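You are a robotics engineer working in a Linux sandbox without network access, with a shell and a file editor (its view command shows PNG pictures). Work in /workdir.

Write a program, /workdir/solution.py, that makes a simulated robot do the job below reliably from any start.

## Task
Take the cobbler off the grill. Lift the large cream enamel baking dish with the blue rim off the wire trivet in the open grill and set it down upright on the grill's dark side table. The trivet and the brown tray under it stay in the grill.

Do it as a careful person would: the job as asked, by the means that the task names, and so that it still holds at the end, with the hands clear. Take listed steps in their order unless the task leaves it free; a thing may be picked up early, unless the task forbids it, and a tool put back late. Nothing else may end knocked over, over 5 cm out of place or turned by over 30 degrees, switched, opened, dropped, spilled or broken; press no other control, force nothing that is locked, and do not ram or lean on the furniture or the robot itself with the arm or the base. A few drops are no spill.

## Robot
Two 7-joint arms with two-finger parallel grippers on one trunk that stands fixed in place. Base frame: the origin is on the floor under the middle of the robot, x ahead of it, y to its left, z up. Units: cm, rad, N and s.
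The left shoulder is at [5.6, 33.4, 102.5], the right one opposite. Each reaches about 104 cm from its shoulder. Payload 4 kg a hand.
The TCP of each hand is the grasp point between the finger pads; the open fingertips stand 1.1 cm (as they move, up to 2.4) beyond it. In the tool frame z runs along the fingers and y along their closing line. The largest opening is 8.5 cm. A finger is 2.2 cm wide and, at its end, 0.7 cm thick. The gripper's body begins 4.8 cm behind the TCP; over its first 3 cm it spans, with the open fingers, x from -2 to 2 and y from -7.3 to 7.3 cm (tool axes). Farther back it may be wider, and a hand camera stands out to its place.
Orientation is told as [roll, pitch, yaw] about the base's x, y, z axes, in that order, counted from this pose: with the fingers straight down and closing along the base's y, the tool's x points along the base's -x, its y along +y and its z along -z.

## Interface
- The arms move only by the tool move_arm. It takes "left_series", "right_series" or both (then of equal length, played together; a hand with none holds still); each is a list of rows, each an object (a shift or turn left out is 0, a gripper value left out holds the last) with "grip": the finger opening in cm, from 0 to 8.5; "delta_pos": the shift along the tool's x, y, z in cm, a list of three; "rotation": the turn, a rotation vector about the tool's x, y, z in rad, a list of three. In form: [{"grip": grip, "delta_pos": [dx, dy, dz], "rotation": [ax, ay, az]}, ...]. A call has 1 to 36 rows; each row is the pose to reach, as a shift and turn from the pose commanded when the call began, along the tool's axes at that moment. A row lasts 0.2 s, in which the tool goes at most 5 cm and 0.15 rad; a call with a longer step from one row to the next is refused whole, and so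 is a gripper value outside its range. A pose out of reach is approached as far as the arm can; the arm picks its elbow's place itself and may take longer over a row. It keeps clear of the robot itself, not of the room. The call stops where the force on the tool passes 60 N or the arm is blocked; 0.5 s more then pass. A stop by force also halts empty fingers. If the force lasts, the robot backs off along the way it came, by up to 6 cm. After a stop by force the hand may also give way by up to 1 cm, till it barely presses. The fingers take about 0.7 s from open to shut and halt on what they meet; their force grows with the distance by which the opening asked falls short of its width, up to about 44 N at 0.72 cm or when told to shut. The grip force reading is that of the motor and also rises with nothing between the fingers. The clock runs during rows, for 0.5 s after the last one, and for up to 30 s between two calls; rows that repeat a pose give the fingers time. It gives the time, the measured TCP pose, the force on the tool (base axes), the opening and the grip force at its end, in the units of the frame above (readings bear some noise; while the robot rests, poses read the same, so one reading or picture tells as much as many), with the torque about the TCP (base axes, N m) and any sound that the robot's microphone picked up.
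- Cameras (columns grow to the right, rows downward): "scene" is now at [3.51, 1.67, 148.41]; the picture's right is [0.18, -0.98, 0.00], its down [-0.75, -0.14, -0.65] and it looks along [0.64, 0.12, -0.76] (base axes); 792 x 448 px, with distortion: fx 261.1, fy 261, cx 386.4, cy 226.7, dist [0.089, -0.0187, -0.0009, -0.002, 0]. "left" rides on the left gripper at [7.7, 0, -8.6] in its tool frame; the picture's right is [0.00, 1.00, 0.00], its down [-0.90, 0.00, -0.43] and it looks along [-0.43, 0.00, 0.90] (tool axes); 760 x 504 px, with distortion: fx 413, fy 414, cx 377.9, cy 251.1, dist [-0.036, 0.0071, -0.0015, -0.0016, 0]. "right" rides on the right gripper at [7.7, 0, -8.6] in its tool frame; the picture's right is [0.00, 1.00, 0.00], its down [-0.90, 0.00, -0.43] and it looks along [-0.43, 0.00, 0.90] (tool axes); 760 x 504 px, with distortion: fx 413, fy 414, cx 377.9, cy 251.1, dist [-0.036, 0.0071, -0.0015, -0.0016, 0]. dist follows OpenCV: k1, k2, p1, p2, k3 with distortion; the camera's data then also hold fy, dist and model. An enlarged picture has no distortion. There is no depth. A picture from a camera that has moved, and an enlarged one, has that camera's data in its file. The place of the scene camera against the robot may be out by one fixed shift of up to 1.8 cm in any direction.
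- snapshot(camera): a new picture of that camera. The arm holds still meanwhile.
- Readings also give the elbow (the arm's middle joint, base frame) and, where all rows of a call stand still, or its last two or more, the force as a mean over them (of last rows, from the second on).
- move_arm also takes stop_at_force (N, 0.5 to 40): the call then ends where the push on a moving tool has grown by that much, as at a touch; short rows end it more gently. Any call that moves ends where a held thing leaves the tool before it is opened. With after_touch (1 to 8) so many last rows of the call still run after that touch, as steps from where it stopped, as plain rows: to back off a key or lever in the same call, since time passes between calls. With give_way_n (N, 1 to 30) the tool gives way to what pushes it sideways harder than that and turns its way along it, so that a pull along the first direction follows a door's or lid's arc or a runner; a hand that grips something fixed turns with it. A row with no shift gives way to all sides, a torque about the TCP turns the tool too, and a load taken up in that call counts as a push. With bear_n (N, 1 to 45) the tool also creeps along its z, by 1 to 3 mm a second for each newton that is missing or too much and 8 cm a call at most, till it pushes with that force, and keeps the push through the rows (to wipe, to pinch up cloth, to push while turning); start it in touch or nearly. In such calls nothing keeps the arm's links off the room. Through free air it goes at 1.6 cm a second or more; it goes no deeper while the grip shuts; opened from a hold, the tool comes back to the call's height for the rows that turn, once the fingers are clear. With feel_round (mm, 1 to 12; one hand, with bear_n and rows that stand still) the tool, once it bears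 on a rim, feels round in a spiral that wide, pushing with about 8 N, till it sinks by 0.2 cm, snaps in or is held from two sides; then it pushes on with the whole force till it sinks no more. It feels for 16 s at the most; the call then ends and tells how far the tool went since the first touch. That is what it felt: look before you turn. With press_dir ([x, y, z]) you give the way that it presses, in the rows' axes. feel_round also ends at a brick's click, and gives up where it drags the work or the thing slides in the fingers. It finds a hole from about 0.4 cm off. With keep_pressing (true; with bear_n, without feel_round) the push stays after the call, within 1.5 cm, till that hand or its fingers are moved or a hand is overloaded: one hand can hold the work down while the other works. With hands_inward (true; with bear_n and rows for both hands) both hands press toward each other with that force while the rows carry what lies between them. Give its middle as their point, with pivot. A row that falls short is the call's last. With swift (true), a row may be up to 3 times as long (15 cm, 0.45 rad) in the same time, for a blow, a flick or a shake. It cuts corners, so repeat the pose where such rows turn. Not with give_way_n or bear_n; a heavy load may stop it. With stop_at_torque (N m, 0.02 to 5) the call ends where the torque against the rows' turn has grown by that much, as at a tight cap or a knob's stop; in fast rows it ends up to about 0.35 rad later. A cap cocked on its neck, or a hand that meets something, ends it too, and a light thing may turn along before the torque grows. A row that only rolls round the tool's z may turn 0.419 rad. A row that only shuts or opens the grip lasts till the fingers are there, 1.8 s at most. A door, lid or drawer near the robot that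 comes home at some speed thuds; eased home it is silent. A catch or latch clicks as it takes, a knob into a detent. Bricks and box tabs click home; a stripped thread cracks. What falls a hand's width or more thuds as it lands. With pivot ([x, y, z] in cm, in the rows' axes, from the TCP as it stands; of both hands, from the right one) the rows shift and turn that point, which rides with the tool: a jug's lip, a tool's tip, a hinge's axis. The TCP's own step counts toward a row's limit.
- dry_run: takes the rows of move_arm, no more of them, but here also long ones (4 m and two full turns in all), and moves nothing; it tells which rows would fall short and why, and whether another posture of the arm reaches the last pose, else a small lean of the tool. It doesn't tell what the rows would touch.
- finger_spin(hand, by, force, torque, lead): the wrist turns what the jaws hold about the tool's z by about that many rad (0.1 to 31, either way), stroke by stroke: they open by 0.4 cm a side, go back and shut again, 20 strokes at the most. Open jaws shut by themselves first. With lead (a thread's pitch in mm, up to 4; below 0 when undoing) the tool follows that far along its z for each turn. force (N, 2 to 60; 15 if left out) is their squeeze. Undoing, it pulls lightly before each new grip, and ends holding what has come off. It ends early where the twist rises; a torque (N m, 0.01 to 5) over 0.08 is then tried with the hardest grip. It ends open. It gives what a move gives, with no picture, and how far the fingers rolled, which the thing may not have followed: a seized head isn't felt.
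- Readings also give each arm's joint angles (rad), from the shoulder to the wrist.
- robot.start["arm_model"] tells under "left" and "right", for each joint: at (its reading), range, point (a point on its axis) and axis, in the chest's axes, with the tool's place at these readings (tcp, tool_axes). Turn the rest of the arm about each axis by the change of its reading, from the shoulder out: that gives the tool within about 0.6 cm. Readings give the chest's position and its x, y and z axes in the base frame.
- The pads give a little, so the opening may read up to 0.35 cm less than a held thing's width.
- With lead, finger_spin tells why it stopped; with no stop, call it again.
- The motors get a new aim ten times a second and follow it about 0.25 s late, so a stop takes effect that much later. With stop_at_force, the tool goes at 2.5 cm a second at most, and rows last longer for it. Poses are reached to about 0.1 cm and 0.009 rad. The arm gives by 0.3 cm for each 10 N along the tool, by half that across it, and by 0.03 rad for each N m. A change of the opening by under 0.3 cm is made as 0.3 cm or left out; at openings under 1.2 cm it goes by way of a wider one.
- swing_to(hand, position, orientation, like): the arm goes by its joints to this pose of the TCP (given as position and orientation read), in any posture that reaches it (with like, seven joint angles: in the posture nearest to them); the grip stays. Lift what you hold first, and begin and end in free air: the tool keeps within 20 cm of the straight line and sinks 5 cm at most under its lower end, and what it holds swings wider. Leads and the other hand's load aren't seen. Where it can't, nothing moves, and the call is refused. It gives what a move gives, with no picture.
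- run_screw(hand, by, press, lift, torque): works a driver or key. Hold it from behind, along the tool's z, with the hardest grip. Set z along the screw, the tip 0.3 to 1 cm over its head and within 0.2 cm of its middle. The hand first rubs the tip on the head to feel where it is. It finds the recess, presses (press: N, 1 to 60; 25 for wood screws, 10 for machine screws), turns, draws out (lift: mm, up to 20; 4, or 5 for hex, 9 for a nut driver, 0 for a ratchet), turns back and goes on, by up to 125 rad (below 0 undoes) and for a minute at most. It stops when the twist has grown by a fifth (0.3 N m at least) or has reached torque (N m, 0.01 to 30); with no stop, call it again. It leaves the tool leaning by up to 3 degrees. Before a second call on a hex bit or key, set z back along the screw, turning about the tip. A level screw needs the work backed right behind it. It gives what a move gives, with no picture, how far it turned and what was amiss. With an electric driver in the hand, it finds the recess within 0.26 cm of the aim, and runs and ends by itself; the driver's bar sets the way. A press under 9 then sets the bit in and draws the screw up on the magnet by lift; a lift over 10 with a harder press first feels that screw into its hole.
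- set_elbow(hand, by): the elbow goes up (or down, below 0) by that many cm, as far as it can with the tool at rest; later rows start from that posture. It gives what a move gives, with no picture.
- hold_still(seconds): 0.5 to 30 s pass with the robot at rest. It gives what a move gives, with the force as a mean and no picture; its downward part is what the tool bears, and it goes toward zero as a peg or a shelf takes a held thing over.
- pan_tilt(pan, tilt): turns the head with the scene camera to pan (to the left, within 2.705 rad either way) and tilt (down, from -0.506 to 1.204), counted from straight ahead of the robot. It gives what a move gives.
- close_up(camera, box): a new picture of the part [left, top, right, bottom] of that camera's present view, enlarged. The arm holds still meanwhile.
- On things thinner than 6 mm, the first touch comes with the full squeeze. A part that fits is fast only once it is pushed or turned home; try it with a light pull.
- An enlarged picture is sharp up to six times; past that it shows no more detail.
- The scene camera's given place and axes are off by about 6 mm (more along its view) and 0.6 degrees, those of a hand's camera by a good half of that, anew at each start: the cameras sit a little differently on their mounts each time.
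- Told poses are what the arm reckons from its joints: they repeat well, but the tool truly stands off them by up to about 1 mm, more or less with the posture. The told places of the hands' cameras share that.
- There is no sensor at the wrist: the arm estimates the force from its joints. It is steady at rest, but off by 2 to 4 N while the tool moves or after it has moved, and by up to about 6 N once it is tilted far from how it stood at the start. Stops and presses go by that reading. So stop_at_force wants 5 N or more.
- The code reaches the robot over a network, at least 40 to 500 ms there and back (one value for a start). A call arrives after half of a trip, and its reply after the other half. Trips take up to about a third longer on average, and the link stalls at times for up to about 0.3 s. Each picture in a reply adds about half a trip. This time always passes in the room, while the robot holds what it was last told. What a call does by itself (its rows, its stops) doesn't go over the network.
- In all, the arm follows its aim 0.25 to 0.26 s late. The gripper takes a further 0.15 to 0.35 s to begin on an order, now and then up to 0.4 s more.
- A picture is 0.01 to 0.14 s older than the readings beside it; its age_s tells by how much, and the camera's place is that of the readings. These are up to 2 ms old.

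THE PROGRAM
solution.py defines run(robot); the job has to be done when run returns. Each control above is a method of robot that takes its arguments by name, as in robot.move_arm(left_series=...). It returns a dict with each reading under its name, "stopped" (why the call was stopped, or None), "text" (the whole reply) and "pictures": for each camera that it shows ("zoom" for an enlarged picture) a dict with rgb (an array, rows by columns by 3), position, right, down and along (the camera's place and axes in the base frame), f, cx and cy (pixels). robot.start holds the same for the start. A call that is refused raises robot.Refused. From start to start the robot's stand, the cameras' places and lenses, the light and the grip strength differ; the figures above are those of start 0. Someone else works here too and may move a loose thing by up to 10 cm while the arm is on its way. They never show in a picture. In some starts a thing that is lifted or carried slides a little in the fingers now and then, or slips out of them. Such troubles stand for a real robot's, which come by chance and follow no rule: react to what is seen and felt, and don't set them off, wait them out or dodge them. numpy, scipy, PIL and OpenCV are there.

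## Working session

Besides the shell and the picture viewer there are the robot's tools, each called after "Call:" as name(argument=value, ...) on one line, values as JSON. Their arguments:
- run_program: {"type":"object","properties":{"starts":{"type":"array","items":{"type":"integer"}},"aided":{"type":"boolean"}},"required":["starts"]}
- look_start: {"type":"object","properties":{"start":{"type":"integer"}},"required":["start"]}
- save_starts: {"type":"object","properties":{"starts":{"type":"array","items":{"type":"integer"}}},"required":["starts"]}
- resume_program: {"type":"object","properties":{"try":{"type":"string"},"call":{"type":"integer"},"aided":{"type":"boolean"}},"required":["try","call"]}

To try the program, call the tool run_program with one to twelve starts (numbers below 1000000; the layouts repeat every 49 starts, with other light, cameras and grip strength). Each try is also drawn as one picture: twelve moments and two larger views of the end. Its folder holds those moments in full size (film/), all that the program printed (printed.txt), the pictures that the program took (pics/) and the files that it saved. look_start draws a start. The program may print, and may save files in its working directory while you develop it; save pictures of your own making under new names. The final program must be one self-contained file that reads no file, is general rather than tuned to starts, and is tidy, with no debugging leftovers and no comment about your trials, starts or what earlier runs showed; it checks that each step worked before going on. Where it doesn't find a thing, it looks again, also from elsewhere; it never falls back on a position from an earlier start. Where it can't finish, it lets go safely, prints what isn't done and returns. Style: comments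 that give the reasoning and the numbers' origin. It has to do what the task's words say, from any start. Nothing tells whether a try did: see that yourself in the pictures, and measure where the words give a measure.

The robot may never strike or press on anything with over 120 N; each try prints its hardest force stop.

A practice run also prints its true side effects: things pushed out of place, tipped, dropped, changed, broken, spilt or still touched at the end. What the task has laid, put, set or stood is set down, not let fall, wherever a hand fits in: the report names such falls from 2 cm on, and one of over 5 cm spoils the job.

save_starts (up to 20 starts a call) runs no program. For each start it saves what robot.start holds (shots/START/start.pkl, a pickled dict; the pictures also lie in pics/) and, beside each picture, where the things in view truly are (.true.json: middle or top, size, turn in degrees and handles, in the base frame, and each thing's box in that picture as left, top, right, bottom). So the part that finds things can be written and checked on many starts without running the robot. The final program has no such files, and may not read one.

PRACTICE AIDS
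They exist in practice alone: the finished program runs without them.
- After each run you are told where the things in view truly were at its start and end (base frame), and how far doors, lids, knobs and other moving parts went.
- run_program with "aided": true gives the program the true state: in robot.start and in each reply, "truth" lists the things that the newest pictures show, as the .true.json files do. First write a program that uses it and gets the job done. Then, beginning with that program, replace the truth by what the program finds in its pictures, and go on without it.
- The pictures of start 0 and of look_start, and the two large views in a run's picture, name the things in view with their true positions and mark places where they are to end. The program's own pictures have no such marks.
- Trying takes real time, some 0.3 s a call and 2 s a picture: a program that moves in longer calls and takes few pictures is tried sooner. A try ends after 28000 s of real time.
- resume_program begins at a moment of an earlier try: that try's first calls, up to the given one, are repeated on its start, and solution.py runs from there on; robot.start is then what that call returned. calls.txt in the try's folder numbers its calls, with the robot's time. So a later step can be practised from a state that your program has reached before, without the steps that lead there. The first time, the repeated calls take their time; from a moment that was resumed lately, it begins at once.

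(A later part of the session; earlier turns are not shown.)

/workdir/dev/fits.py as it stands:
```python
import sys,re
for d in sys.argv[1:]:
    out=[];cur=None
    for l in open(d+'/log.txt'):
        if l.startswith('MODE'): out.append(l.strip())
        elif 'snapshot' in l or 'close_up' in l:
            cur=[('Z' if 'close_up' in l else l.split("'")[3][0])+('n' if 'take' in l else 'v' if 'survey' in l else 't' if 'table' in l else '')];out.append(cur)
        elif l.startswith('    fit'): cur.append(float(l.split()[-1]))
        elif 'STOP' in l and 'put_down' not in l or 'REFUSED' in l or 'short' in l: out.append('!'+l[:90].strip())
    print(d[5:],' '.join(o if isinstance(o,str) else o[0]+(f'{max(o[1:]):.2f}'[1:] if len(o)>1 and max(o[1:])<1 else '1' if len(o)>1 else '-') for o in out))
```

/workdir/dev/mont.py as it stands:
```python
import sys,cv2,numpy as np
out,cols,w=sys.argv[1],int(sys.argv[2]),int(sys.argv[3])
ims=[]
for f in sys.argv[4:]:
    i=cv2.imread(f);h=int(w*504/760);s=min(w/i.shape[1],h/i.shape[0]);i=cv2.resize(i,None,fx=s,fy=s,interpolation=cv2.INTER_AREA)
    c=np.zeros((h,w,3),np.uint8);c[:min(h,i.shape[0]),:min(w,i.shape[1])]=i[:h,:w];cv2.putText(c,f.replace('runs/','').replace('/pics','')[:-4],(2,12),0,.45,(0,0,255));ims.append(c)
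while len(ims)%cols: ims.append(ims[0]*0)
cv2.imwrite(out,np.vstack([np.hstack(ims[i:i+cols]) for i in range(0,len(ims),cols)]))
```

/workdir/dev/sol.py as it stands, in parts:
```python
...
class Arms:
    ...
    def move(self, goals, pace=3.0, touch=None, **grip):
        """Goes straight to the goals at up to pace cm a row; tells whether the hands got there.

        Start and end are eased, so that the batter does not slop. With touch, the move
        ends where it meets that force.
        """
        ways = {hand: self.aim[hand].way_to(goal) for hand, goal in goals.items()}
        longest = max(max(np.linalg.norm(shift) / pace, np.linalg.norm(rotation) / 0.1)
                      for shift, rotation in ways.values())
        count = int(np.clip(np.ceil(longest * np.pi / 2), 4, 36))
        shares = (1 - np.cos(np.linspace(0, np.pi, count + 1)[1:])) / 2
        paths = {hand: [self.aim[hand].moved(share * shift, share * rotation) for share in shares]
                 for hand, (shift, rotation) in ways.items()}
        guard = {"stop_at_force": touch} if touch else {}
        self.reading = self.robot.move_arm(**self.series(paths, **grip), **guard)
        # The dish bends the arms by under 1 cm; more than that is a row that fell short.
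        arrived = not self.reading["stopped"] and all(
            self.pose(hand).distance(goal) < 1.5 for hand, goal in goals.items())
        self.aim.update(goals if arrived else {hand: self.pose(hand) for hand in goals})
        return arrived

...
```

```bash
cd /workdir; python dev/fits.py runs/011_*; echo; grep -v -e fit -e snapshot runs/011_start3/log.txt | sed -n 14,52p | cut -c1-170 | sed 's/move_arm //;s/stopped in row//'; echo; sed -n '/let_go/,$p' runs/011_start12/log.txt | head -24 | cut -c1-150; grep -A1 -m2 'measure_dish<take' runs/011_start2/log.txt; python dev/mont.py dev/m0.png 3 520 $(ls runs/011_start12/pics/*_left.png | sed -n 4p) $(ls runs/011_start12/pics/*_right.png | sed -n 5p) $(ls runs/011_start12/pics/*_zoom.png | sed -n 3p) $(ls runs/011_start2/pics/*_left.png | sed -n 3p) $(ls runs/011_start3/pics/*_left.png | sed -n 4p) $(ls runs/011_start3/pics/*_right.png | sed -n 5p)
```

```text
011_start1 MODE slip:5,left sv- Zv1 sv- Zv.98 rt.94 l.97 r.97 ln.82 rn.81 l.90 r.94
011_start10 MODE slip:1,left sv- Zv1 sv- Zv.97 rt.92 l.98 r.98 ln.82 rn.82 l.93 r.94 ln.78 rn.78 l.62 r.97 sv- Zv.96 l.96 r.97
011_start11 MODE slip:2,right sv- Zv1 sv- Zv.98 rt.94 l.97 r.97 ln.81 rn.81 l.88 r.90 ln.76 rn.78 l.90 r.93
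011_start12 MODE slip:3,left sv- Zv1 sv- Zv.95 rt.95 l.98 r.97 ln.81 rn.82 l.92 r.65 sv- Zv.77 l.93 r.68 sv- Zv.75 l.92 r.62 sv- Zv.77 l.93 r.64 sv- Zv.75
011_start2 MODE slant:56 sv- Zv.99 sv- Zv.95 rt.89 l.82 r.82 ln.75 rn.62 l.79 r.81 ln.75 rn.62 l.78 r.81 ln.72 rn.62 l.79 r.79 ln.75 rn.62 l.78 r.81
011_start3 MODE slip:1,left,right sv- Zv.99 sv- Zv.73 rt.59 rt.67 rt.33 l.97 r.99 ln.81 rn.81 l.67 r.96 sv- Zv.98 l.96 r.99 ln.83 rn.81 l.92 r.97 ln.82 rn.80 l.92 r.98 ln.82 rn.81 l.86 r.95
011_start4 MODE slip:4,right sv- Zv1 sv- Zv.98 rt.92 l.96 r.94 ln.81 rn.81 l.92 r.67 ln.81 rn.82 l.95 r.94

22 set_fingers<take 53.1   | [ 67.85  53.76 102.1 ] F[ 1. -1. -0.] w2.44 | [ 67.69  12.12 102.23] F[ 1. -0. -1.] w2.44
23 dry_run every row is in reach
24 take 57.2   | [70.53 50.8  99.04] F[2. 0. 0.] w2.44 | [70.35 15.08 99.18] F[ 1. -1. -2.] w2.44
25 set_fingers<take 59.5   | [70.51 50.62 99.16] F[ 2. -2.  4.] w0.81 | [70.33 15.03 99.14] F[ 0. -3. -2.] w0.81
26 carry 66.3   | [ 70.48  50.69 107.38] F[ 4. -1. -9.] w0.81 | [ 70.29  15.11 107.34] F[  0.   1. -12.] w0.81
27 carry 68.4   | [ 70.54  51.11 107.15] F[ 3.  2. -8.] w2.52 | [ 70.59  14.79 107.05] F[  1.  -3. -13.] w2.52
28 carry 70.9   | [ 68.42  53.13 109.6 ] F[ 3. -1.  2.] w2.37 | [ 68.18  12.76 109.63] F[ 0.  1. -3.] w2.37
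29 carry 73.1   | [ 68.41  53.14 109.62] F[ 3. -1.  2.] w0.0 | [ 68.26  12.73 109.65] F[ 1.  1. -1.] w0.0
30 set_fingers<let_go 76.2   | [ 68.41  53.14 109.62] F[ 3. -1.  2.] w2.41 | [ 68.26  12.73 109.65] F[ 1.  1. -1.] w2.41
31 let_go 80.2   | [ 64.71  57.39 113.85] F[ 4. -2.  1.] w2.41 | [ 64.5    8.49 113.98] F[-0.  1. -2.] w2.41
32 face_dish 82.3   | [ 58.07  61.88 121.47] F[ 2. -1. -0.] w8.52 | [ 57.88   8.99 121.36] F[ 1. -0. -3.] w8.52
35 swing_to swing<park<survey<face_dish 88.1   | [ 43.35  50.03 121.47] F[ 3. -1.  0.] w8.52 q[-0.57 -0.24  0.23  1.86 -0.65  0.97  1.03] | [ 57.91   8.94 121.29] F[ 0.  
36 swing_to swing<park<survey<face_dish 96.2   | [ 43.39  50.   121.49] F[ 2. -2. -1.] w8.52 q[-0.57 -0.24  0.23  1.85 -0.65  0.97  1.03] | [ 46.97 -54.03 121.8 ] F[ 0.  
37 pan_tilt park<survey<face_dish {'pan': 0.0, 'tilt': 0.72}
39 close_up close_up<survey<face_dish {'camera': 'scene', 'box': [118, 168, 340, 245]}
40 swing_to swing<face_dish 105.5   | [ 43.38  50.   121.49] F[ 2. -3.  0.] w8.52 q[-0.57 -0.24  0.23  1.85 -0.65  0.97  1.03] | [ 61.84   7.36 113.7 ] F[ 2.  0. -2.] w8.
41 swing_to swing<face_dish 109.1   | [ 59.47  62.09 113.59] F[ 4. -1.  1.] w8.52 q[-0.98  0.73 -0.15  0.9  -0.81  1.61  0.58] | [ 61.85   7.32 113.71] F[ 3.  0. -2.] w8.
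44 take 118.5   | [ 65.59  56.36 103.32] F[ 3. -2.  1.] w8.52 | [ 66.81  12.3  103.32] F[ 0.  2. -4.] w8.52
47 take 121.9   | [ 66.73  55.2  102.06] F[ 3. -1.  1.] w2.37 | [ 67.96  13.47 102.22] F[ 2.  1. -4.] w2.37
48 set_fingers<take 123.6   | [ 66.73  55.21 102.08] F[ 3. -1.  1.] w2.37 | [ 67.95  13.47 102.23] F[ 2.  1. -4.] w2.37
49 dry_run every row is in reach
50 take 127.7   | [69.44 52.24 99.06] F[ 2. -1.  2.] w2.37 | [70.47 16.58 99.12] F[ 0.  0. -3.] w2.37
51 set_fingers<take 130.8   | [69.42 52.12 99.21] F[ 2. -3.  4.] w0.81 | [70.44 16.53 99.09] F[ 0. -1. -2.] w0.81
52 carry 137.1   | [ 69.49  52.24 107.28] F[ 2. -5. -9.] w0.81 | [ 70.52  16.64 107.29] F[ -0.   2. -12.] w0.81
53 carry 141.6   | [ 68.27  38.24 107.24] F[ 4. -3. -9.] w0.81 | [ 68.97   2.62 107.33] F[ -0.   3. -12.] w0.81
54 carry 146.0   | [ 67.01  24.16 107.26] F[ 3. -3. -9.] w0.81 | [ 67.34 -11.45 107.34] F[ -2.   3. -12.] w0.81
55 carry 150.5   | [ 65.88  10.14 107.24] F[ 2. -4. -8.] w0.81 | [ 65.84 -25.46 107.29] F[ -0.   3. -12.] w0.81
56 carry 155.0   | [ 64.61  -3.82 107.29] F[ 4. -3. -9.] w0.81 | [ 64.28 -39.42 107.33] F[ -0.   3. -12.] w0.81
57 put_down 159.8   | [ 64.62  -3.78 103.74] F[ 3. -2. -8.] w0.81 | [ 64.22 -39.41 103.87] F[ -0.   4. -12.] w0.81
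58 put_down 164.5   | [ 64.57  -3.81 100.27] F[ 3. -3. -8.] w0.81 | [ 64.25 -39.42 100.32] F[  1.   4. -12.] w0.81
59 put_down 168.8 STOP  17 (left hand): the force on the tool changed by as muc  | [64.56 -3.93 97.68] F[ 3. -6. -6.] w0.81 | [ 64.24 -39.54  97.37
60 put_down 170.5   | [64.55 -3.95 97.7 ] F[ 3. -6. -3.] w0.81 | [ 64.24 -39.58  97.23] F[ -2.  -0. -10.] w0.81
61 put_down 172.2   | [64.53 -3.98 97.71] F[ 3. -7. -0.] w0.81 | [ 64.17 -39.58  97.07] F[ -1.  -2. -10.] w0.81
62 put_down 173.8   | [64.55 -4.02 97.73] F[ 3. -7. -0.] w0.81 | [ 64.2  -39.62  96.88] F[-1. -2. -8.] w0.81
63 put_down 175.5   | [64.55 -4.07 97.77] F[ 3. -8. -0.] w0.81 | [ 64.21 -39.67  96.62] F[ -1.  -1. -10.] w0.81
64 put_down 177.2   | [64.53 -4.09 97.79] F[ 3. -7.  0.] w0.81 | [ 64.15 -39.68  96.46] F[ -0.  -2. -10.] w0.81
65 put_down 178.9   | [64.52 -4.13 97.82] F[ 4. -8.  0.] w0.81 | [ 64.21 -39.72  96.26] F[-2. -2. -8.] w0.81
66 make_safe 182.6   | [ 64.61  -3.67 107.18] F[  3.  -3. -10.] w0.81 | [ 64.28 -39.31 107.27] F[  2.   2. -13.] w0.81
67 make_safe 187.1   | [ 65.91  10.39 107.23] F[ 2. -6. -9.] w0.81 | [ 65.94 -25.27 107.25] F[  1.   1. -14.] w0.81

32 move_arm set_fingers<let_go 82.7   | [ 63.3   18.69 104.27] F[-0. -3.  3.] w2.39 | [ 65.68 -19.76  97.8 ] F[-2. -1. -1.] w2.37
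33 move_arm let_go 86.7   | [ 59.55  22.89 108.53] F[-1. -3.  2.] w2.39 | [ 62.02 -23.98 101.56] F[-0.  1.  1.] w2.37
34 move_arm face_dish 88.7   | [ 57.06  25.51 109.86] F[ 0. -2.  2.] w8.49 | [ 57.04 -29.37 110.13] F[ 2.  2. -0.] w8.51
35 snapshot look<measure_dish<face_dish {'camera': 'left'}
    fit baking dish [65.65 -1.94 96.99] -> [65.37 -1.86 98.2 ] [ 1.61 -0.02  0.7 ] 0.92
    fit baking dish [65.65 -3.94 96.99] -> [65.38 -1.87 98.19] [ 1.61 -0.04  0.66] 0.92
    fit baking dish [66.65  4.06 99.99] -> [65.38 -1.85 98.2 ] [1.63 0.02 0.7 ] 0.92
    fit baking dish [62.65 -2.94 96.99] -> [65.38 -1.85 98.2 ] [ 1.6  -0.01  0.69] 0.91
36 snapshot look<measure_dish<face_dish {'camera': 'right'}
    fit baking dish [65.65 -1.94 96.99] -> [65.34 -1.76 98.81] [5.66 1.7  2.74] 0.65
    fit baking dish [68.65  4.06 87.99] -> [69.27  5.88 87.71] [13.99 -6.79 94.32] 0.6
    fit baking dish [65.65 -2.94 96.99] -> [65.35 -1.75 98.81] [5.72 1.77 2.7 ] 0.65
    fit baking dish [63.65 -1.94 93.99] -> [63.24 -3.02 95.28] [ 6.99 -4.16 92.39] 0.42
37 swing_to swing<park<survey<face_dish 93.1   | [ 43.35  50.04 121.59] F[-0. -3.  3.] w8.49 q[-0.59 -0.24  0.21  1.85 -0.66  0.98  1.04] | [ 57.05 -2
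38 swing_to swing<park<survey<face_dish 97.2   | [ 43.4   50.01 121.57] F[-2. -2.  2.] w8.49 q[-0.59 -0.24  0.21  1.85 -0.66  0.98  1.04] | [ 46.89 -5
39 pan_tilt park<survey<face_dish {'pan': 0.0, 'tilt': 0.72}
40 snapshot look<survey<face_dish {'camera': 'scene'}
41 close_up close_up<survey<face_dish {'camera': 'scene', 'box': [294, 184, 498, 265]}
    fit baking dish [ 64.  -2. 100.] -> [66.07 -2.17 98.59] [ 0.    0.   -2.51] 0.77
42 swing_to swing<face_dish 104.0   | [ 43.4   50.01 121.57] F[-2. -1.  3.] w8.49 q[-0.59 -0.24  0.21  1.85 -0.66  0.98  1.04] | [ 56.37 -29.12 111.67
43 swing_to swing<face_dish 106.9   | [ 58.85  25.62 111.7 ] F[-2. -1.  3.] w8.49 q[-0.7   0.29 -0.51  1.73 -0.91  0.91  0.55] | [ 56.42 -29.19 111.66
44 snapshot look<measure_dish<face_dish {'camera': 'left'}
    fit baking dish [66.07 -2.17 98.59] -> [65.41 -1.9  98.17] [ 1.57 -0.12  0.91] 0.93
    fit baking dish [66.07 -6.17 95.59] -> [65.4  -1.89 98.17] [ 1.58 -0.1   0.83] 0.92
15 snapshot look<measure_dish<take {'camera': 'left'}
    fit baking dish [65.47 27.62 98.85] -> [65.28 27.77 98.94] [-0.15  0.42 -0.44] 0.75
16 snapshot look<measure_dish<take {'camera': 'right'}
    fit baking dish [65.47 27.62 98.85] -> [65.54 27.38 98.91] [ 0.2   0.17 -0.02] 0.62
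```

View /workdir/dev/m0.png

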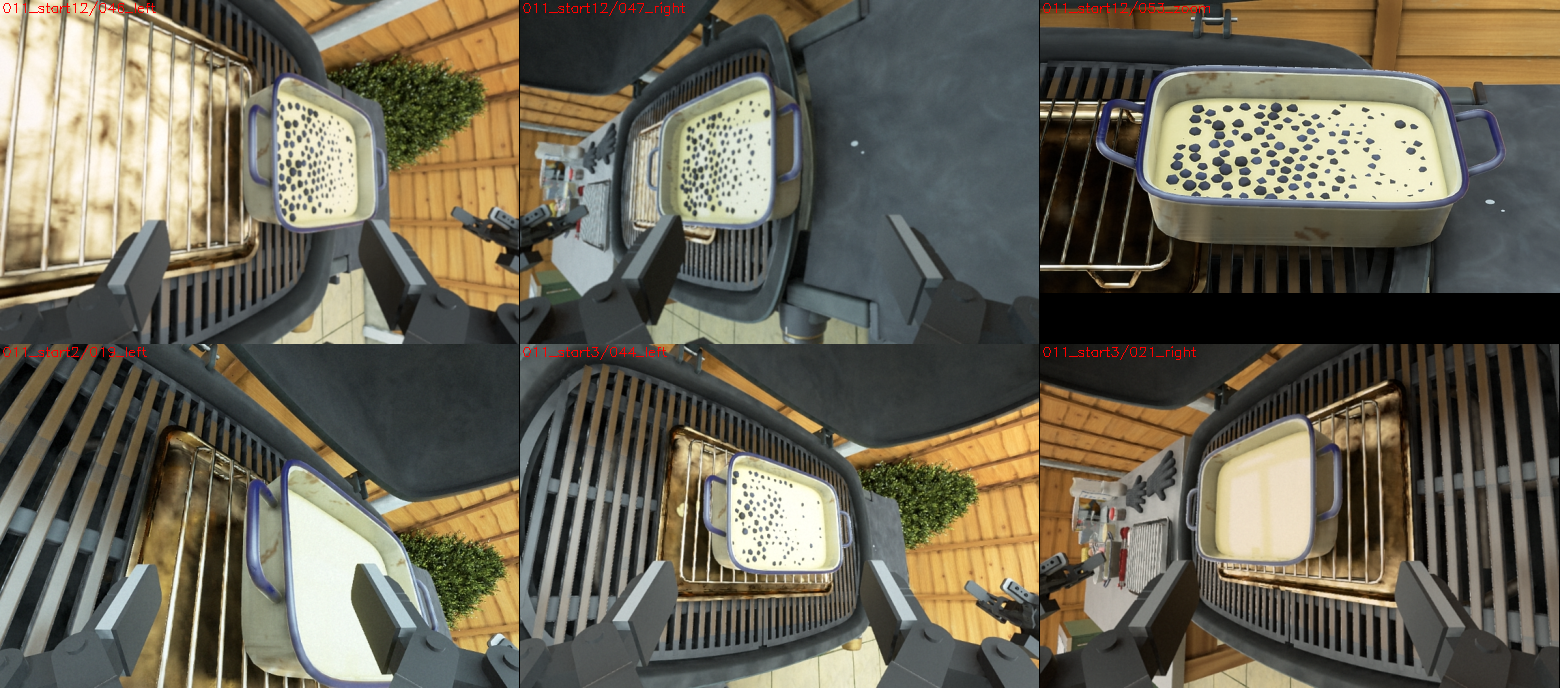

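```bash
cd /workdir && cat -n dev/sol.py | sed -n 1,420p
```

```text
     1	"""Lift the enamel baking dish out of the grill and stand it on the side table.
     2	
     3	The dish weighs about 20 N and is full of batter, so it is carried level and low,
     4	with one hand on each loop handle. Dish and table are found by fitting their
     5	outlines to the pictures; their known sizes give the distance that the cameras
     6	lack. Lengths are in cm, angles in rad, forces in N. The sizes of dish, table and
     7	fingers were measured in calibrated pictures of them.
     8	"""
     9	from itertools import chain, product
    10	
    11	import cv2
    12	import numpy as np
    13	from scipy.optimize import least_squares
    14	from scipy.spatial.transform import Rotation
    15	
    16	HANDS = {"left": 1, "right": -1}  # the sign of y on each hand's side
    17	AHEAD, LEFT, UP = np.eye(3)
    18	
    19	
    20	class Trouble(Exception):
    21	    """A step did not work."""
    22	
    23	
    24	# ---------------------------------------------------------------- geometry
    25	
    26	def unit(vectors):
    27	    return vectors / np.linalg.norm(vectors, axis=-1, keepdims=True)
    28	
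    29	
    30	def dot(a, b):
    31	    return np.sum(a * b, axis=-1, keepdims=True)
    32	
    33	
    34	def turn(rotation_vector):
    35	    return Rotation.from_rotvec(rotation_vector).as_matrix()
    36	
    37	
    38	class Pose:
    39	    """A place and three axes (as columns); a @ b is pose b given in the frame of a."""
    40	
    41	    def __init__(self, place, axes=np.eye(3)):
    42	        self.place, self.axes = np.array(place, float), np.array(axes, float)
    43	
    44	    def __matmul__(self, other):
    45	        return Pose(self.point(other.place), self.axes @ other.axes)
    46	
    47	    def point(self, local):
    48	        return self.place + np.asarray(local, float) @ self.axes.T
    49	
    50	    def inverse(self):
    51	        return Pose(-self.place @ self.axes, self.axes.T)
    52	
    53	    def moved(self, shift, rotation=(0, 0, 0)):
    54	        return Pose(self.place + shift, turn(rotation) @ self.axes)
    55	
    56	    def way_to(self, other):
    57	        """The shift and the rotation with which moved() gives the other pose."""
    58	        return other.place - self.place, Rotation.from_matrix(other.axes @ self.axes.T).as_rotvec()
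    59	
    60	    def distance(self, other):
    61	        return np.linalg.norm(other.place - self.place)
    62	
    63	    def tilt(self):
    64	        return np.arccos(np.clip(self.axes[2, 2], -1, 1))
    65	
    66	    def levelled(self, height):
    67	        yaw = np.arctan2(self.axes[1, 0], self.axes[0, 0])
    68	        return Pose([*self.place[:2], height], turn(yaw * UP))
    69	
    70	
    71	def rounded_box(half_x, half_y, radius):
    72	    """A closed, anticlockwise polygon of a rectangle with round corners."""
    73	    corners = []
    74	    for quarter, signs in enumerate([(1, 1), (-1, 1), (-1, -1), (1, -1)]):
    75	        angles = (quarter + np.linspace(0, 1, 12)) * np.pi / 2
    76	        middle = np.multiply(signs, (half_x - radius, half_y - radius))
    77	        corners += list(middle + radius * np.column_stack([np.cos(angles), np.sin(angles)]))
    78	    return np.array(corners + corners[:1])
    79	
    80	
    81	def points_along(corners, count):
    82	    """Evenly spaced points on an anticlockwise polyline, and its direction at each."""
    83	    run = np.r_[0, np.cumsum(np.linalg.norm(np.diff(corners, axis=0), axis=1))]
    84	
    85	    def at(lengths):
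    86	        return np.column_stack([np.interp(lengths, run, c) for c in (*corners.T, 0 * run)])
    87	
    88	    lengths = (np.arange(count) + 0.5) / count * run[-1]
    89	    return at(lengths), unit(at(lengths + 0.2) - at(lengths - 0.2))
    90	
    91	
    92	# ---------------------------------------------------------------- pictures
    93	
    94	def blur(image, sigma):
    95	    return cv2.GaussianBlur(image, (0, 0), sigma)
    96	
    97	
    98	def ramp(value, zero_at, one_at):
    99	    return np.clip((value - zero_at) / (one_at - zero_at), 0, 1)
   100	
   101	
   102	def sample(image, pixels):
   103	    """The image's values at a 2-D array of pixel positions; 0 outside the image."""
   104	    pixels = pixels.astype(np.float32)
   105	    return cv2.remap(image, pixels[..., 0], pixels[..., 1], cv2.INTER_LINEAR)
   106	
   107	
   108	class View:
   109	    """A picture with its camera; offset corrects the camera's place, in its own axes."""
   110	
   111	    def __init__(self, picture, offset=(0, 0, 0)):
   112	        self.rgb = picture["rgb"].astype(np.float32)
   113	        self.size = np.array(self.rgb.shape[1::-1])
   114	        # In logarithms, exposure and colour cast only add a constant. The 10 calms dark grain.
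   115	        log = np.log(self.rgb + 10)
   116	        self.light = log.mean(axis=2) - np.percentile(log.mean(axis=2), 95)
   117	        self.warmth = log[..., 0] - log[..., 2]
   118	        axes = np.column_stack([picture[name] for name in ("right", "down", "along")])
   119	        self.pose = Pose(picture["position"], axes) @ Pose(offset)
   120	        self.focal = np.array([picture["f"], picture.get("fy", picture["f"])])
   121	        self.centre = np.array([picture["cx"], picture["cy"]])
   122	        self.distortion = picture.get("dist", np.zeros(5))
   123	
   124	    def project(self, points):
   125	        x, y, z = np.moveaxis(self.pose.inverse().point(points), -1, 0)
   126	        # The lens formula folds back far off the axis: keep such points just outside the picture.
   127	        z = np.maximum(z, np.hypot(x, y) / 1.9)
   128	        x, y = x / z, y / z
   129	        k1, k2, p1, p2, k3 = self.distortion
   130	        r2 = x * x + y * y
   131	        gain = 1 + r2 * (k1 + r2 * (k2 + r2 * k3))
   132	        bent = np.stack([x * gain + 2 * p1 * x * y + p2 * (r2 + 2 * x * x),
   133	                         y * gain + 2 * p2 * x * y + p1 * (r2 + 2 * y * y)], axis=-1)
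   134	        return bent * self.focal + self.centre
   135	
   136	    def direction(self, points, directions):
   137	        """Where a small step from each point leads in the picture, as a unit vector."""
   138	        return unit(self.project(points + 0.05 * directions) - self.project(points))
   139	
   140	
   141	# Edges of the wide open +y finger in the tool frame: from, to, number of samples.
   142	FINGER_EDGES = [((1.1, 4.42, -2.4), (1.1, 4.42, 0.6), 8),
   143	                ((1.1, 4.93, -2.4), (1.1, 4.93, 0.0), 8),
   144	                ((-1.07, 4.255, -2.4), (-1.07, 4.255, 0.6), 6),
   145	                ((1.1, 4.4, 0.76), (1.1, 4.85, 0.76), 4),
   146	                ((0.69, 4.5, -2.65), (0.69, 4.85, -2.65), 3),
   147	                ((1.1, 4.5, -2.67), (1.1, 4.85, -2.67), 3)]
   148	
   149	
   150	def camera_offset(picture, tool):
   151	    """How far a hand's camera sits from its told place, and how sure that is (0 to 1).
   152	
   153	    The mount is off by up to 1 cm, more than the grip on a handle allows. The open
   154	    fingers are in the picture at a known place, so the true offset is the one that
   155	    lays their edges on the picture's edges. That leaves about 0.1 cm.
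   156	    """
   157	    view = View(picture)
   158	    points, tangents = [], []
   159	    for (start, end, count), mirror in product(FINGER_EDGES, ([1, 1, 1], [1, -1, 1])):
   160	        start, end = tool.point(np.multiply([start, end], mirror))
   161	        points += list(np.linspace(start, end, count))
   162	        tangents += [end - start] * count
   163	    points = np.array(points)
   164	    along = view.direction(points, np.array(tangents))
   165	    across = along[:, ::-1] * [-1, 1]
   166	    best = np.zeros(3)
   167	    for span, count, sigma in ((1.2, 31, 2.0), (0.12, 13, 1.0)):  # coarse, then fine
   168	        slope = sigma * np.stack(np.gradient(blur(view.light, sigma))[::-1], axis=-1)
   169	        offsets = best + np.array(list(product(np.linspace(-span, span, count), repeat=3)))
   170	        seen = sample(slope, view.project(points - (offsets @ view.pose.axes.T)[:, None]))
   171	        # Each sample counts for 1 at most, so that one glaring edge cannot outvote the rest.
   172	        scores = np.tanh(np.maximum(abs(dot(seen, across)) - abs(dot(seen, along)), 0) / 0.08)
   173	        scores = scores.mean(axis=(1, 2))
   174	        best = offsets[scores.argmax()]
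   175	    return best, scores.max()
   176	
   177	
   178	# ---------------------------------------------------------------- the two things
   179	
   180	class Dish:
   181	    """Its frame lies in the middle of the blue rim, with y toward the left handle."""
   182	
   183	    name = "baking dish"
   184	    shape = rounded_box(9.17, 13.9, 4.29)  # the centre line of the rim's bead
   185	    points, tangents = points_along(shape, 96)
   186	    bead = 0.27  # the bead's radius
   187	    depth = 6.2  # from the rim down to the foot
   188	    handle = np.array([0, 17.83, 0.48])  # the middle of the left handle's bar, 0.8 thick
   189	    yaws = np.radians(np.arange(-75, 91, 15))
   190	    tolerance = 0.2  # how near to the model a seen edge must lie to count
   191	    enough = 0.65  # the share of the edge that must count; a finger may hide a quarter
   192	
   193	    @staticmethod
   194	    def likeness(view):
   195	        """Cream: among the lightest things in view, and only faintly warm."""
   196	        return ramp(view.light, -0.8, 0) * ramp(abs(view.warmth - 0.12), 0.45, 0.2)
   197	
   198	    @staticmethod
   199	    def contrast(view, pose):
   200	        """Rises from the blue rim inward to cream, even where the cream is burnt out to white."""
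   201	        return view.rgb @ np.float32([0.5, 0.5, -0.7])
   202	
   203	    @staticmethod
   204	    def is_edge(rise, warming):
   205	        """Blue to cream rises by 50 or more. The batter's edge rises too, but gets no warmer."""
   206	        return (rise > 25) & (warming > 0.05)
   207	
   208	    @classmethod
   209	    def edge(cls, eye):
   210	        """The bead's inner outline as seen from the eye, and the way inward from it."""
   211	        across = unit(np.cross(cls.tangents, cls.points - eye))
   212	        inward = across * np.sign(dot(across, np.cross(UP, cls.tangents)))
   213	        return cls.points + cls.bead * inward, inward
   214	
   215	
   216	class Table:
   217	    """Its frame lies in the middle of the top, with y toward the grill."""
   218	
   219	    name = "side table"
   220	    far_half = [(0, -16.7), (10, -16.2), (18.5, -15), (20.8, -13.5), (21.3, -11), (20.5, -4),
   221	                (20.3, 7), (20.3, 16.2)]
   222	    shape = np.array([(-x, y) for x, y in far_half[:0:-1]] + far_half)
   223	    # Only the free edges are fitted: the rest merges with the grill, which is just as grey.
   224	    points, tangents = points_along(shape[1:-1], 64)
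   225	    skirt = 4.2  # how far its sides reach down
   226	    yaws = np.radians(np.arange(-20, 21, 10))
   227	    tolerance = 0.5
   228	    enough = 0.7
   229	
   230	    @staticmethod
   231	    def likeness(view):
   232	        """Smooth, slightly bluish grey, about half as light as the lightest things."""
   233	        light = blur(view.light, 1)
   234	        rough = np.sqrt(np.maximum(blur(light ** 2, 2) - blur(light, 2) ** 2, 0))
   235	        return (ramp(abs(blur(view.warmth, 1) + 0.1), 0.3, 0.15) * ramp(rough, 0.1, 0.05)
   236	                * ramp(abs(light + 0.65), 0.6, 0.35))
   237	
   238	    @classmethod
   239	    def contrast(cls, view, pose):
   240	        """Rises toward the top's own colour. Darker is no difference: the skirt is in shade."""
   241	        inner = view.project(pose.point(0.5 * cls.points))[None]
   242	        warmth, light = (image - np.median(sample(image, inner)) for image in (view.warmth, view.light))
   243	        return -np.minimum(abs(warmth) + np.maximum(light, 0), 0.7)
   244	
   245	    @staticmethod
   246	    def is_edge(rise, warming):
   247	        """Three times the mottling of the top; what lies beyond it may have any colour."""
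   248	        return rise > 0.12
   249	
   250	    @classmethod
   251	    def edge(cls, eye):
   252	        """The outline as seen from the eye: a side that faces it ends at the skirt's foot."""
   253	        inward = np.cross(UP, cls.tangents)
   254	        return cls.points - cls.skirt * UP * (dot(eye - cls.points, inward) < 0), inward
   255	
   256	
   257	def search(view, thing, low, high):
   258	    """Yields rough poses of the thing in the box from low to high, likeliest first.
   259	
   260	    The picture is mapped onto level planes, 1 cm to a cell. At the right height the
   261	    thing has its true size there: its shape is filled with its colour, and a band
   262	    round it is not.
   263	    """
   264	    margin = 32  # holds either shape at any yaw, with its band
   265	    stencils = []
   266	    for yaw in thing.yaws:
   267	        inside = np.zeros((2 * margin + 1, 2 * margin + 1), np.uint8)
   268	        corners = thing.shape @ turn(yaw * UP)[:2, :2].T + margin
   269	        cv2.fillPoly(inside, [np.int32(corners * 16)], 1, shift=4)
   270	        band = cv2.dilate(inside, np.ones((7, 7), np.uint8)) - inside
   271	        stencils.append(np.float32(inside / inside.sum() - band / band.sum()))
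   272	    xs, ys = (np.arange(low[i] - margin, high[i] + margin) for i in (0, 1))
   273	    heights = np.arange(low[2], high[2] + 1, 3.0)
   274	    planes = np.stack(np.meshgrid(heights, ys, xs, indexing="ij")[::-1], axis=-1)
   275	    likeness = blur(thing.likeness(view), 1)
   276	    pixels = view.project(planes)
   277	    scores = np.array([[cv2.matchTemplate(sample(likeness, plane), stencil, cv2.TM_CCORR)
   278	                        for plane in pixels] for stencil in stencils])
   279	    places, pixels = (a[:, margin:-margin, margin:-margin] for a in (planes, pixels))
   280	    for _ in range(3):
   281	        yaw, *cell = np.unravel_index(scores.argmax(), scores.shape)
   282	        if scores.max() < 0.35:  # a thing in plain view scores about 0.7
   283	            return
   284	        cell = tuple(cell)
   285	        yield Pose(places[cell], turn(thing.yaws[yaw] * UP))
   286	        # The next guess has to lie in another direction, by 0.07 rad or more.
   287	        scores[:, np.linalg.norm(pixels - pixels[cell], axis=-1) < 0.07 * view.focal[0]] = 0
   288	
   289	
   290	class SeenEdge:
   291	    """The strongest steps in a picture within reach (cm) of where a thing's edge should be."""
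   292	
   293	    def __init__(self, view, thing, pose, reach):
   294	        self.view, self.thing = view, thing
   295	        points, inward = self.expected(pose)
   296	        across = view.direction(points, thing.tangents @ pose.axes.T)[:, ::-1] * [-1, 1]
   297	        across *= np.sign(dot(across, view.direction(points, inward)))
   298	        pixels_per_cm = view.focal[0] / np.linalg.norm(points - view.pose.place, axis=1)[:, None]
   299	        # A line of 61 samples crosses the edge at each point; shorter than the blur it is no use.
   300	        steps = np.maximum(reach * pixels_per_cm, 4) * np.linspace(-1, 1, 61)
   301	        lines = view.project(points)[:, None] + steps[..., None] * across[:, None]
   302	        contrast, warmth = (sample(blur(image, 0.8), lines)
   303	                            for image in (thing.contrast(view, pose), view.warmth))
   304	        best = np.gradient(cv2.GaussianBlur(contrast, (9, 1), 1.5), axis=1).argmax(axis=1)
   305	        each = np.arange(len(points))
   306	        rise, warming = (profile[each, np.minimum(best + 12, 60)] - profile[each, np.maximum(best - 12, 0)]
   307	                         for profile in (contrast, warmth))
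   308	        in_picture = np.all((lines >= 0) & (lines <= view.size - 1), axis=(1, 2))
   309	        self.valid = in_picture & thing.is_edge(rise, warming) & (abs(best - 30) < 29)
   310	        self.found, self.gauge = lines[each, best], across / pixels_per_cm
   311	
   312	    def expected(self, pose):
   313	        points, inward = self.thing.edge(pose.inverse().point(self.view.pose.place))
   314	        return pose.point(points), inward @ pose.axes.T
   315	
   316	    def misses(self, pose):
   317	        """How far (cm) the edge of the thing at this pose lies from each step found."""
   318	        return dot(self.view.project(self.expected(pose)[0]) - self.found, self.gauge)[self.valid, 0]
   319	
   320	
   321	def fit(view, thing, pose, reaches, may_tilt):
   322	    """Draws a rough pose onto the thing's edge; gives the share of the edge met, and the pose."""
   323	    # A unit of each unknown moves the edge by about 1 cm.
   324	    scale = np.array([1, 1, 1, 0.05 * may_tilt, 0.05 * may_tilt, 0.05])
   325	    for reach in reaches:
   326	        edge = SeenEdge(view, thing, pose, reach)
   327	
   328	        def changed(x):
   329	            return pose.moved(*np.split(x * scale, 2))
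   330	
   331	        def misses(x):  # the small last term holds whatever the edge leaves open
   332	            return np.r_[edge.misses(changed(x)), 0.01 * x]
   333	
   334	        pose = changed(least_squares(misses, np.zeros(6), loss="cauchy", f_scale=reach / 5,
   335	                                     max_nfev=15).x)
   336	    return np.sum(abs(edge.misses(pose)) < thing.tolerance) / len(thing.points), pose
   337	
   338	
   339	def locate(view, thing, guesses, reaches=(2.5, 2.0, 1.5, 0.8, 0.5), may_tilt=False):
   340	    """The best pose that the guesses lead to; None unless the picture bears it out."""
   341	    fits = [fit(view, thing, guess, reaches, may_tilt) for guess in guesses]
   342	    share, pose = max(fits, key=lambda result: result[0], default=(0, None))
   343	    return pose if share >= thing.enough else None
   344	
   345	
   346	# ---------------------------------------------------------------- the arms
   347	
   348	FINGERS_DOWN = np.diag([-1.0, 1.0, -1.0])  # the tool's axes at orientation [0, 0, 0]
   349	WIDE_OPEN = 8.5
   350	
   351	
   352	class Arms:
   353	    """Moves the hands to poses in the base frame and keeps the latest readings."""
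   354	
   355	    def __init__(self, robot):
   356	        self.robot, self.reading = robot, robot.start
   357	        # Rows count from the pose last commanded, from which a loaded hand sags, so it is kept.
   358	        self.aim = {hand: self.pose(hand) for hand in HANDS}
   359	
   360	    def pose(self, hand):
   361	        rotation = Rotation.from_euler("xyz", self.reading[f"{hand}_orientation"])
   362	        return Pose(self.reading[f"{hand}_position"], rotation.as_matrix() @ FINGERS_DOWN)
   363	
   364	    def opening(self, hand):
   365	        return self.reading[f"{hand}_gripper_width"]
   366	
   367	    def upward_force(self, hand):
   368	        return self.reading[f"{hand}_ft_force"][2]
   369	
   370	    def series(self, paths, **grip):
   371	        """The rows that take each hand through its list of poses."""
   372	        def row(hand, pose):
   373	            shift, rotation = Pose((0, 0, 0)).way_to(self.aim[hand].inverse() @ pose)
   374	            return {"delta_pos": shift.tolist(), "rotation": rotation.tolist(), **grip}
   375	
   376	        return {f"{hand}_series": [row(hand, pose) for pose in path] for hand, path in paths.items()}
   377	
   378	    def can_follow(self, paths):
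   379	        return "every row is in reach" in self.robot.dry_run(**self.series(paths))["text"]
   380	
   381	    def move(self, goals, pace=3.0, touch=None, **grip):
   382	        """Goes straight to the goals at up to pace cm a row; tells whether the hands got there.
   383	
   384	        Start and end are eased, so that the batter does not slop. With touch, the move
   385	        ends where it meets that force.
   386	        """
   387	        ways = {hand: self.aim[hand].way_to(goal) for hand, goal in goals.items()}
   388	        longest = max(max(np.linalg.norm(shift) / pace, np.linalg.norm(rotation) / 0.1)
   389	                      for shift, rotation in ways.values())
   390	        count = int(np.clip(np.ceil(longest * np.pi / 2), 4, 36))
   391	        shares = (1 - np.cos(np.linspace(0, np.pi, count + 1)[1:])) / 2
   392	        paths = {hand: [self.aim[hand].moved(share * shift, share * rotation) for share in shares]
   393	                 for hand, (shift, rotation) in ways.items()}
   394	        guard = {"stop_at_force": touch} if touch else {}
   395	        self.reading = self.robot.move_arm(**self.series(paths, **grip), **guard)
   396	        # The dish bends the arms by under 1 cm; more than that is a row that fell short.
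   397	        arrived = not self.reading["stopped"] and all(
   398	            self.pose(hand).distance(goal) < 1.5 for hand, goal in goals.items())
   399	        self.aim.update(goals if arrived else {hand: self.pose(hand) for hand in goals})
   400	        return arrived
   401	
   402	    def set_fingers(self, opening):
   403	        self.move(dict(self.aim), grip=opening)
   404	
   405	    def swing(self, hand, goal, posture):
   406	        """Goes by the joints, which also leaves the arm in a known posture."""
   407	        orientation = Rotation.from_matrix(goal.axes @ FINGERS_DOWN).as_euler("xyz")
   408	        self.reading = self.robot.swing_to(hand=hand, position=goal.place.tolist(),
   409	                                           orientation=orientation.tolist(), like=posture)
   410	        if self.reading["stopped"]:
   411	            raise Trouble(f"the {hand} arm was stopped on its way")
   412	        self.aim[hand] = goal
   413	
   414	
   415	def looking(eye, target):
   416	    """The tool pose that puts the hand's camera at eye, with the target above the fingers."""
   417	    dx, dy, dz = np.subtract(target, eye)
   418	    # The camera looks 0.445 below the fingers' line and is aimed 0.17 below the target.
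   419	    dip = np.arctan2(-dz, np.hypot(dx, dy)) + 0.17 - 0.445
   420	    axes = turn(np.arctan2(dy, dx) * UP) @ turn((np.pi / 2 + dip) * LEFT) @ turn(np.pi * UP)
```

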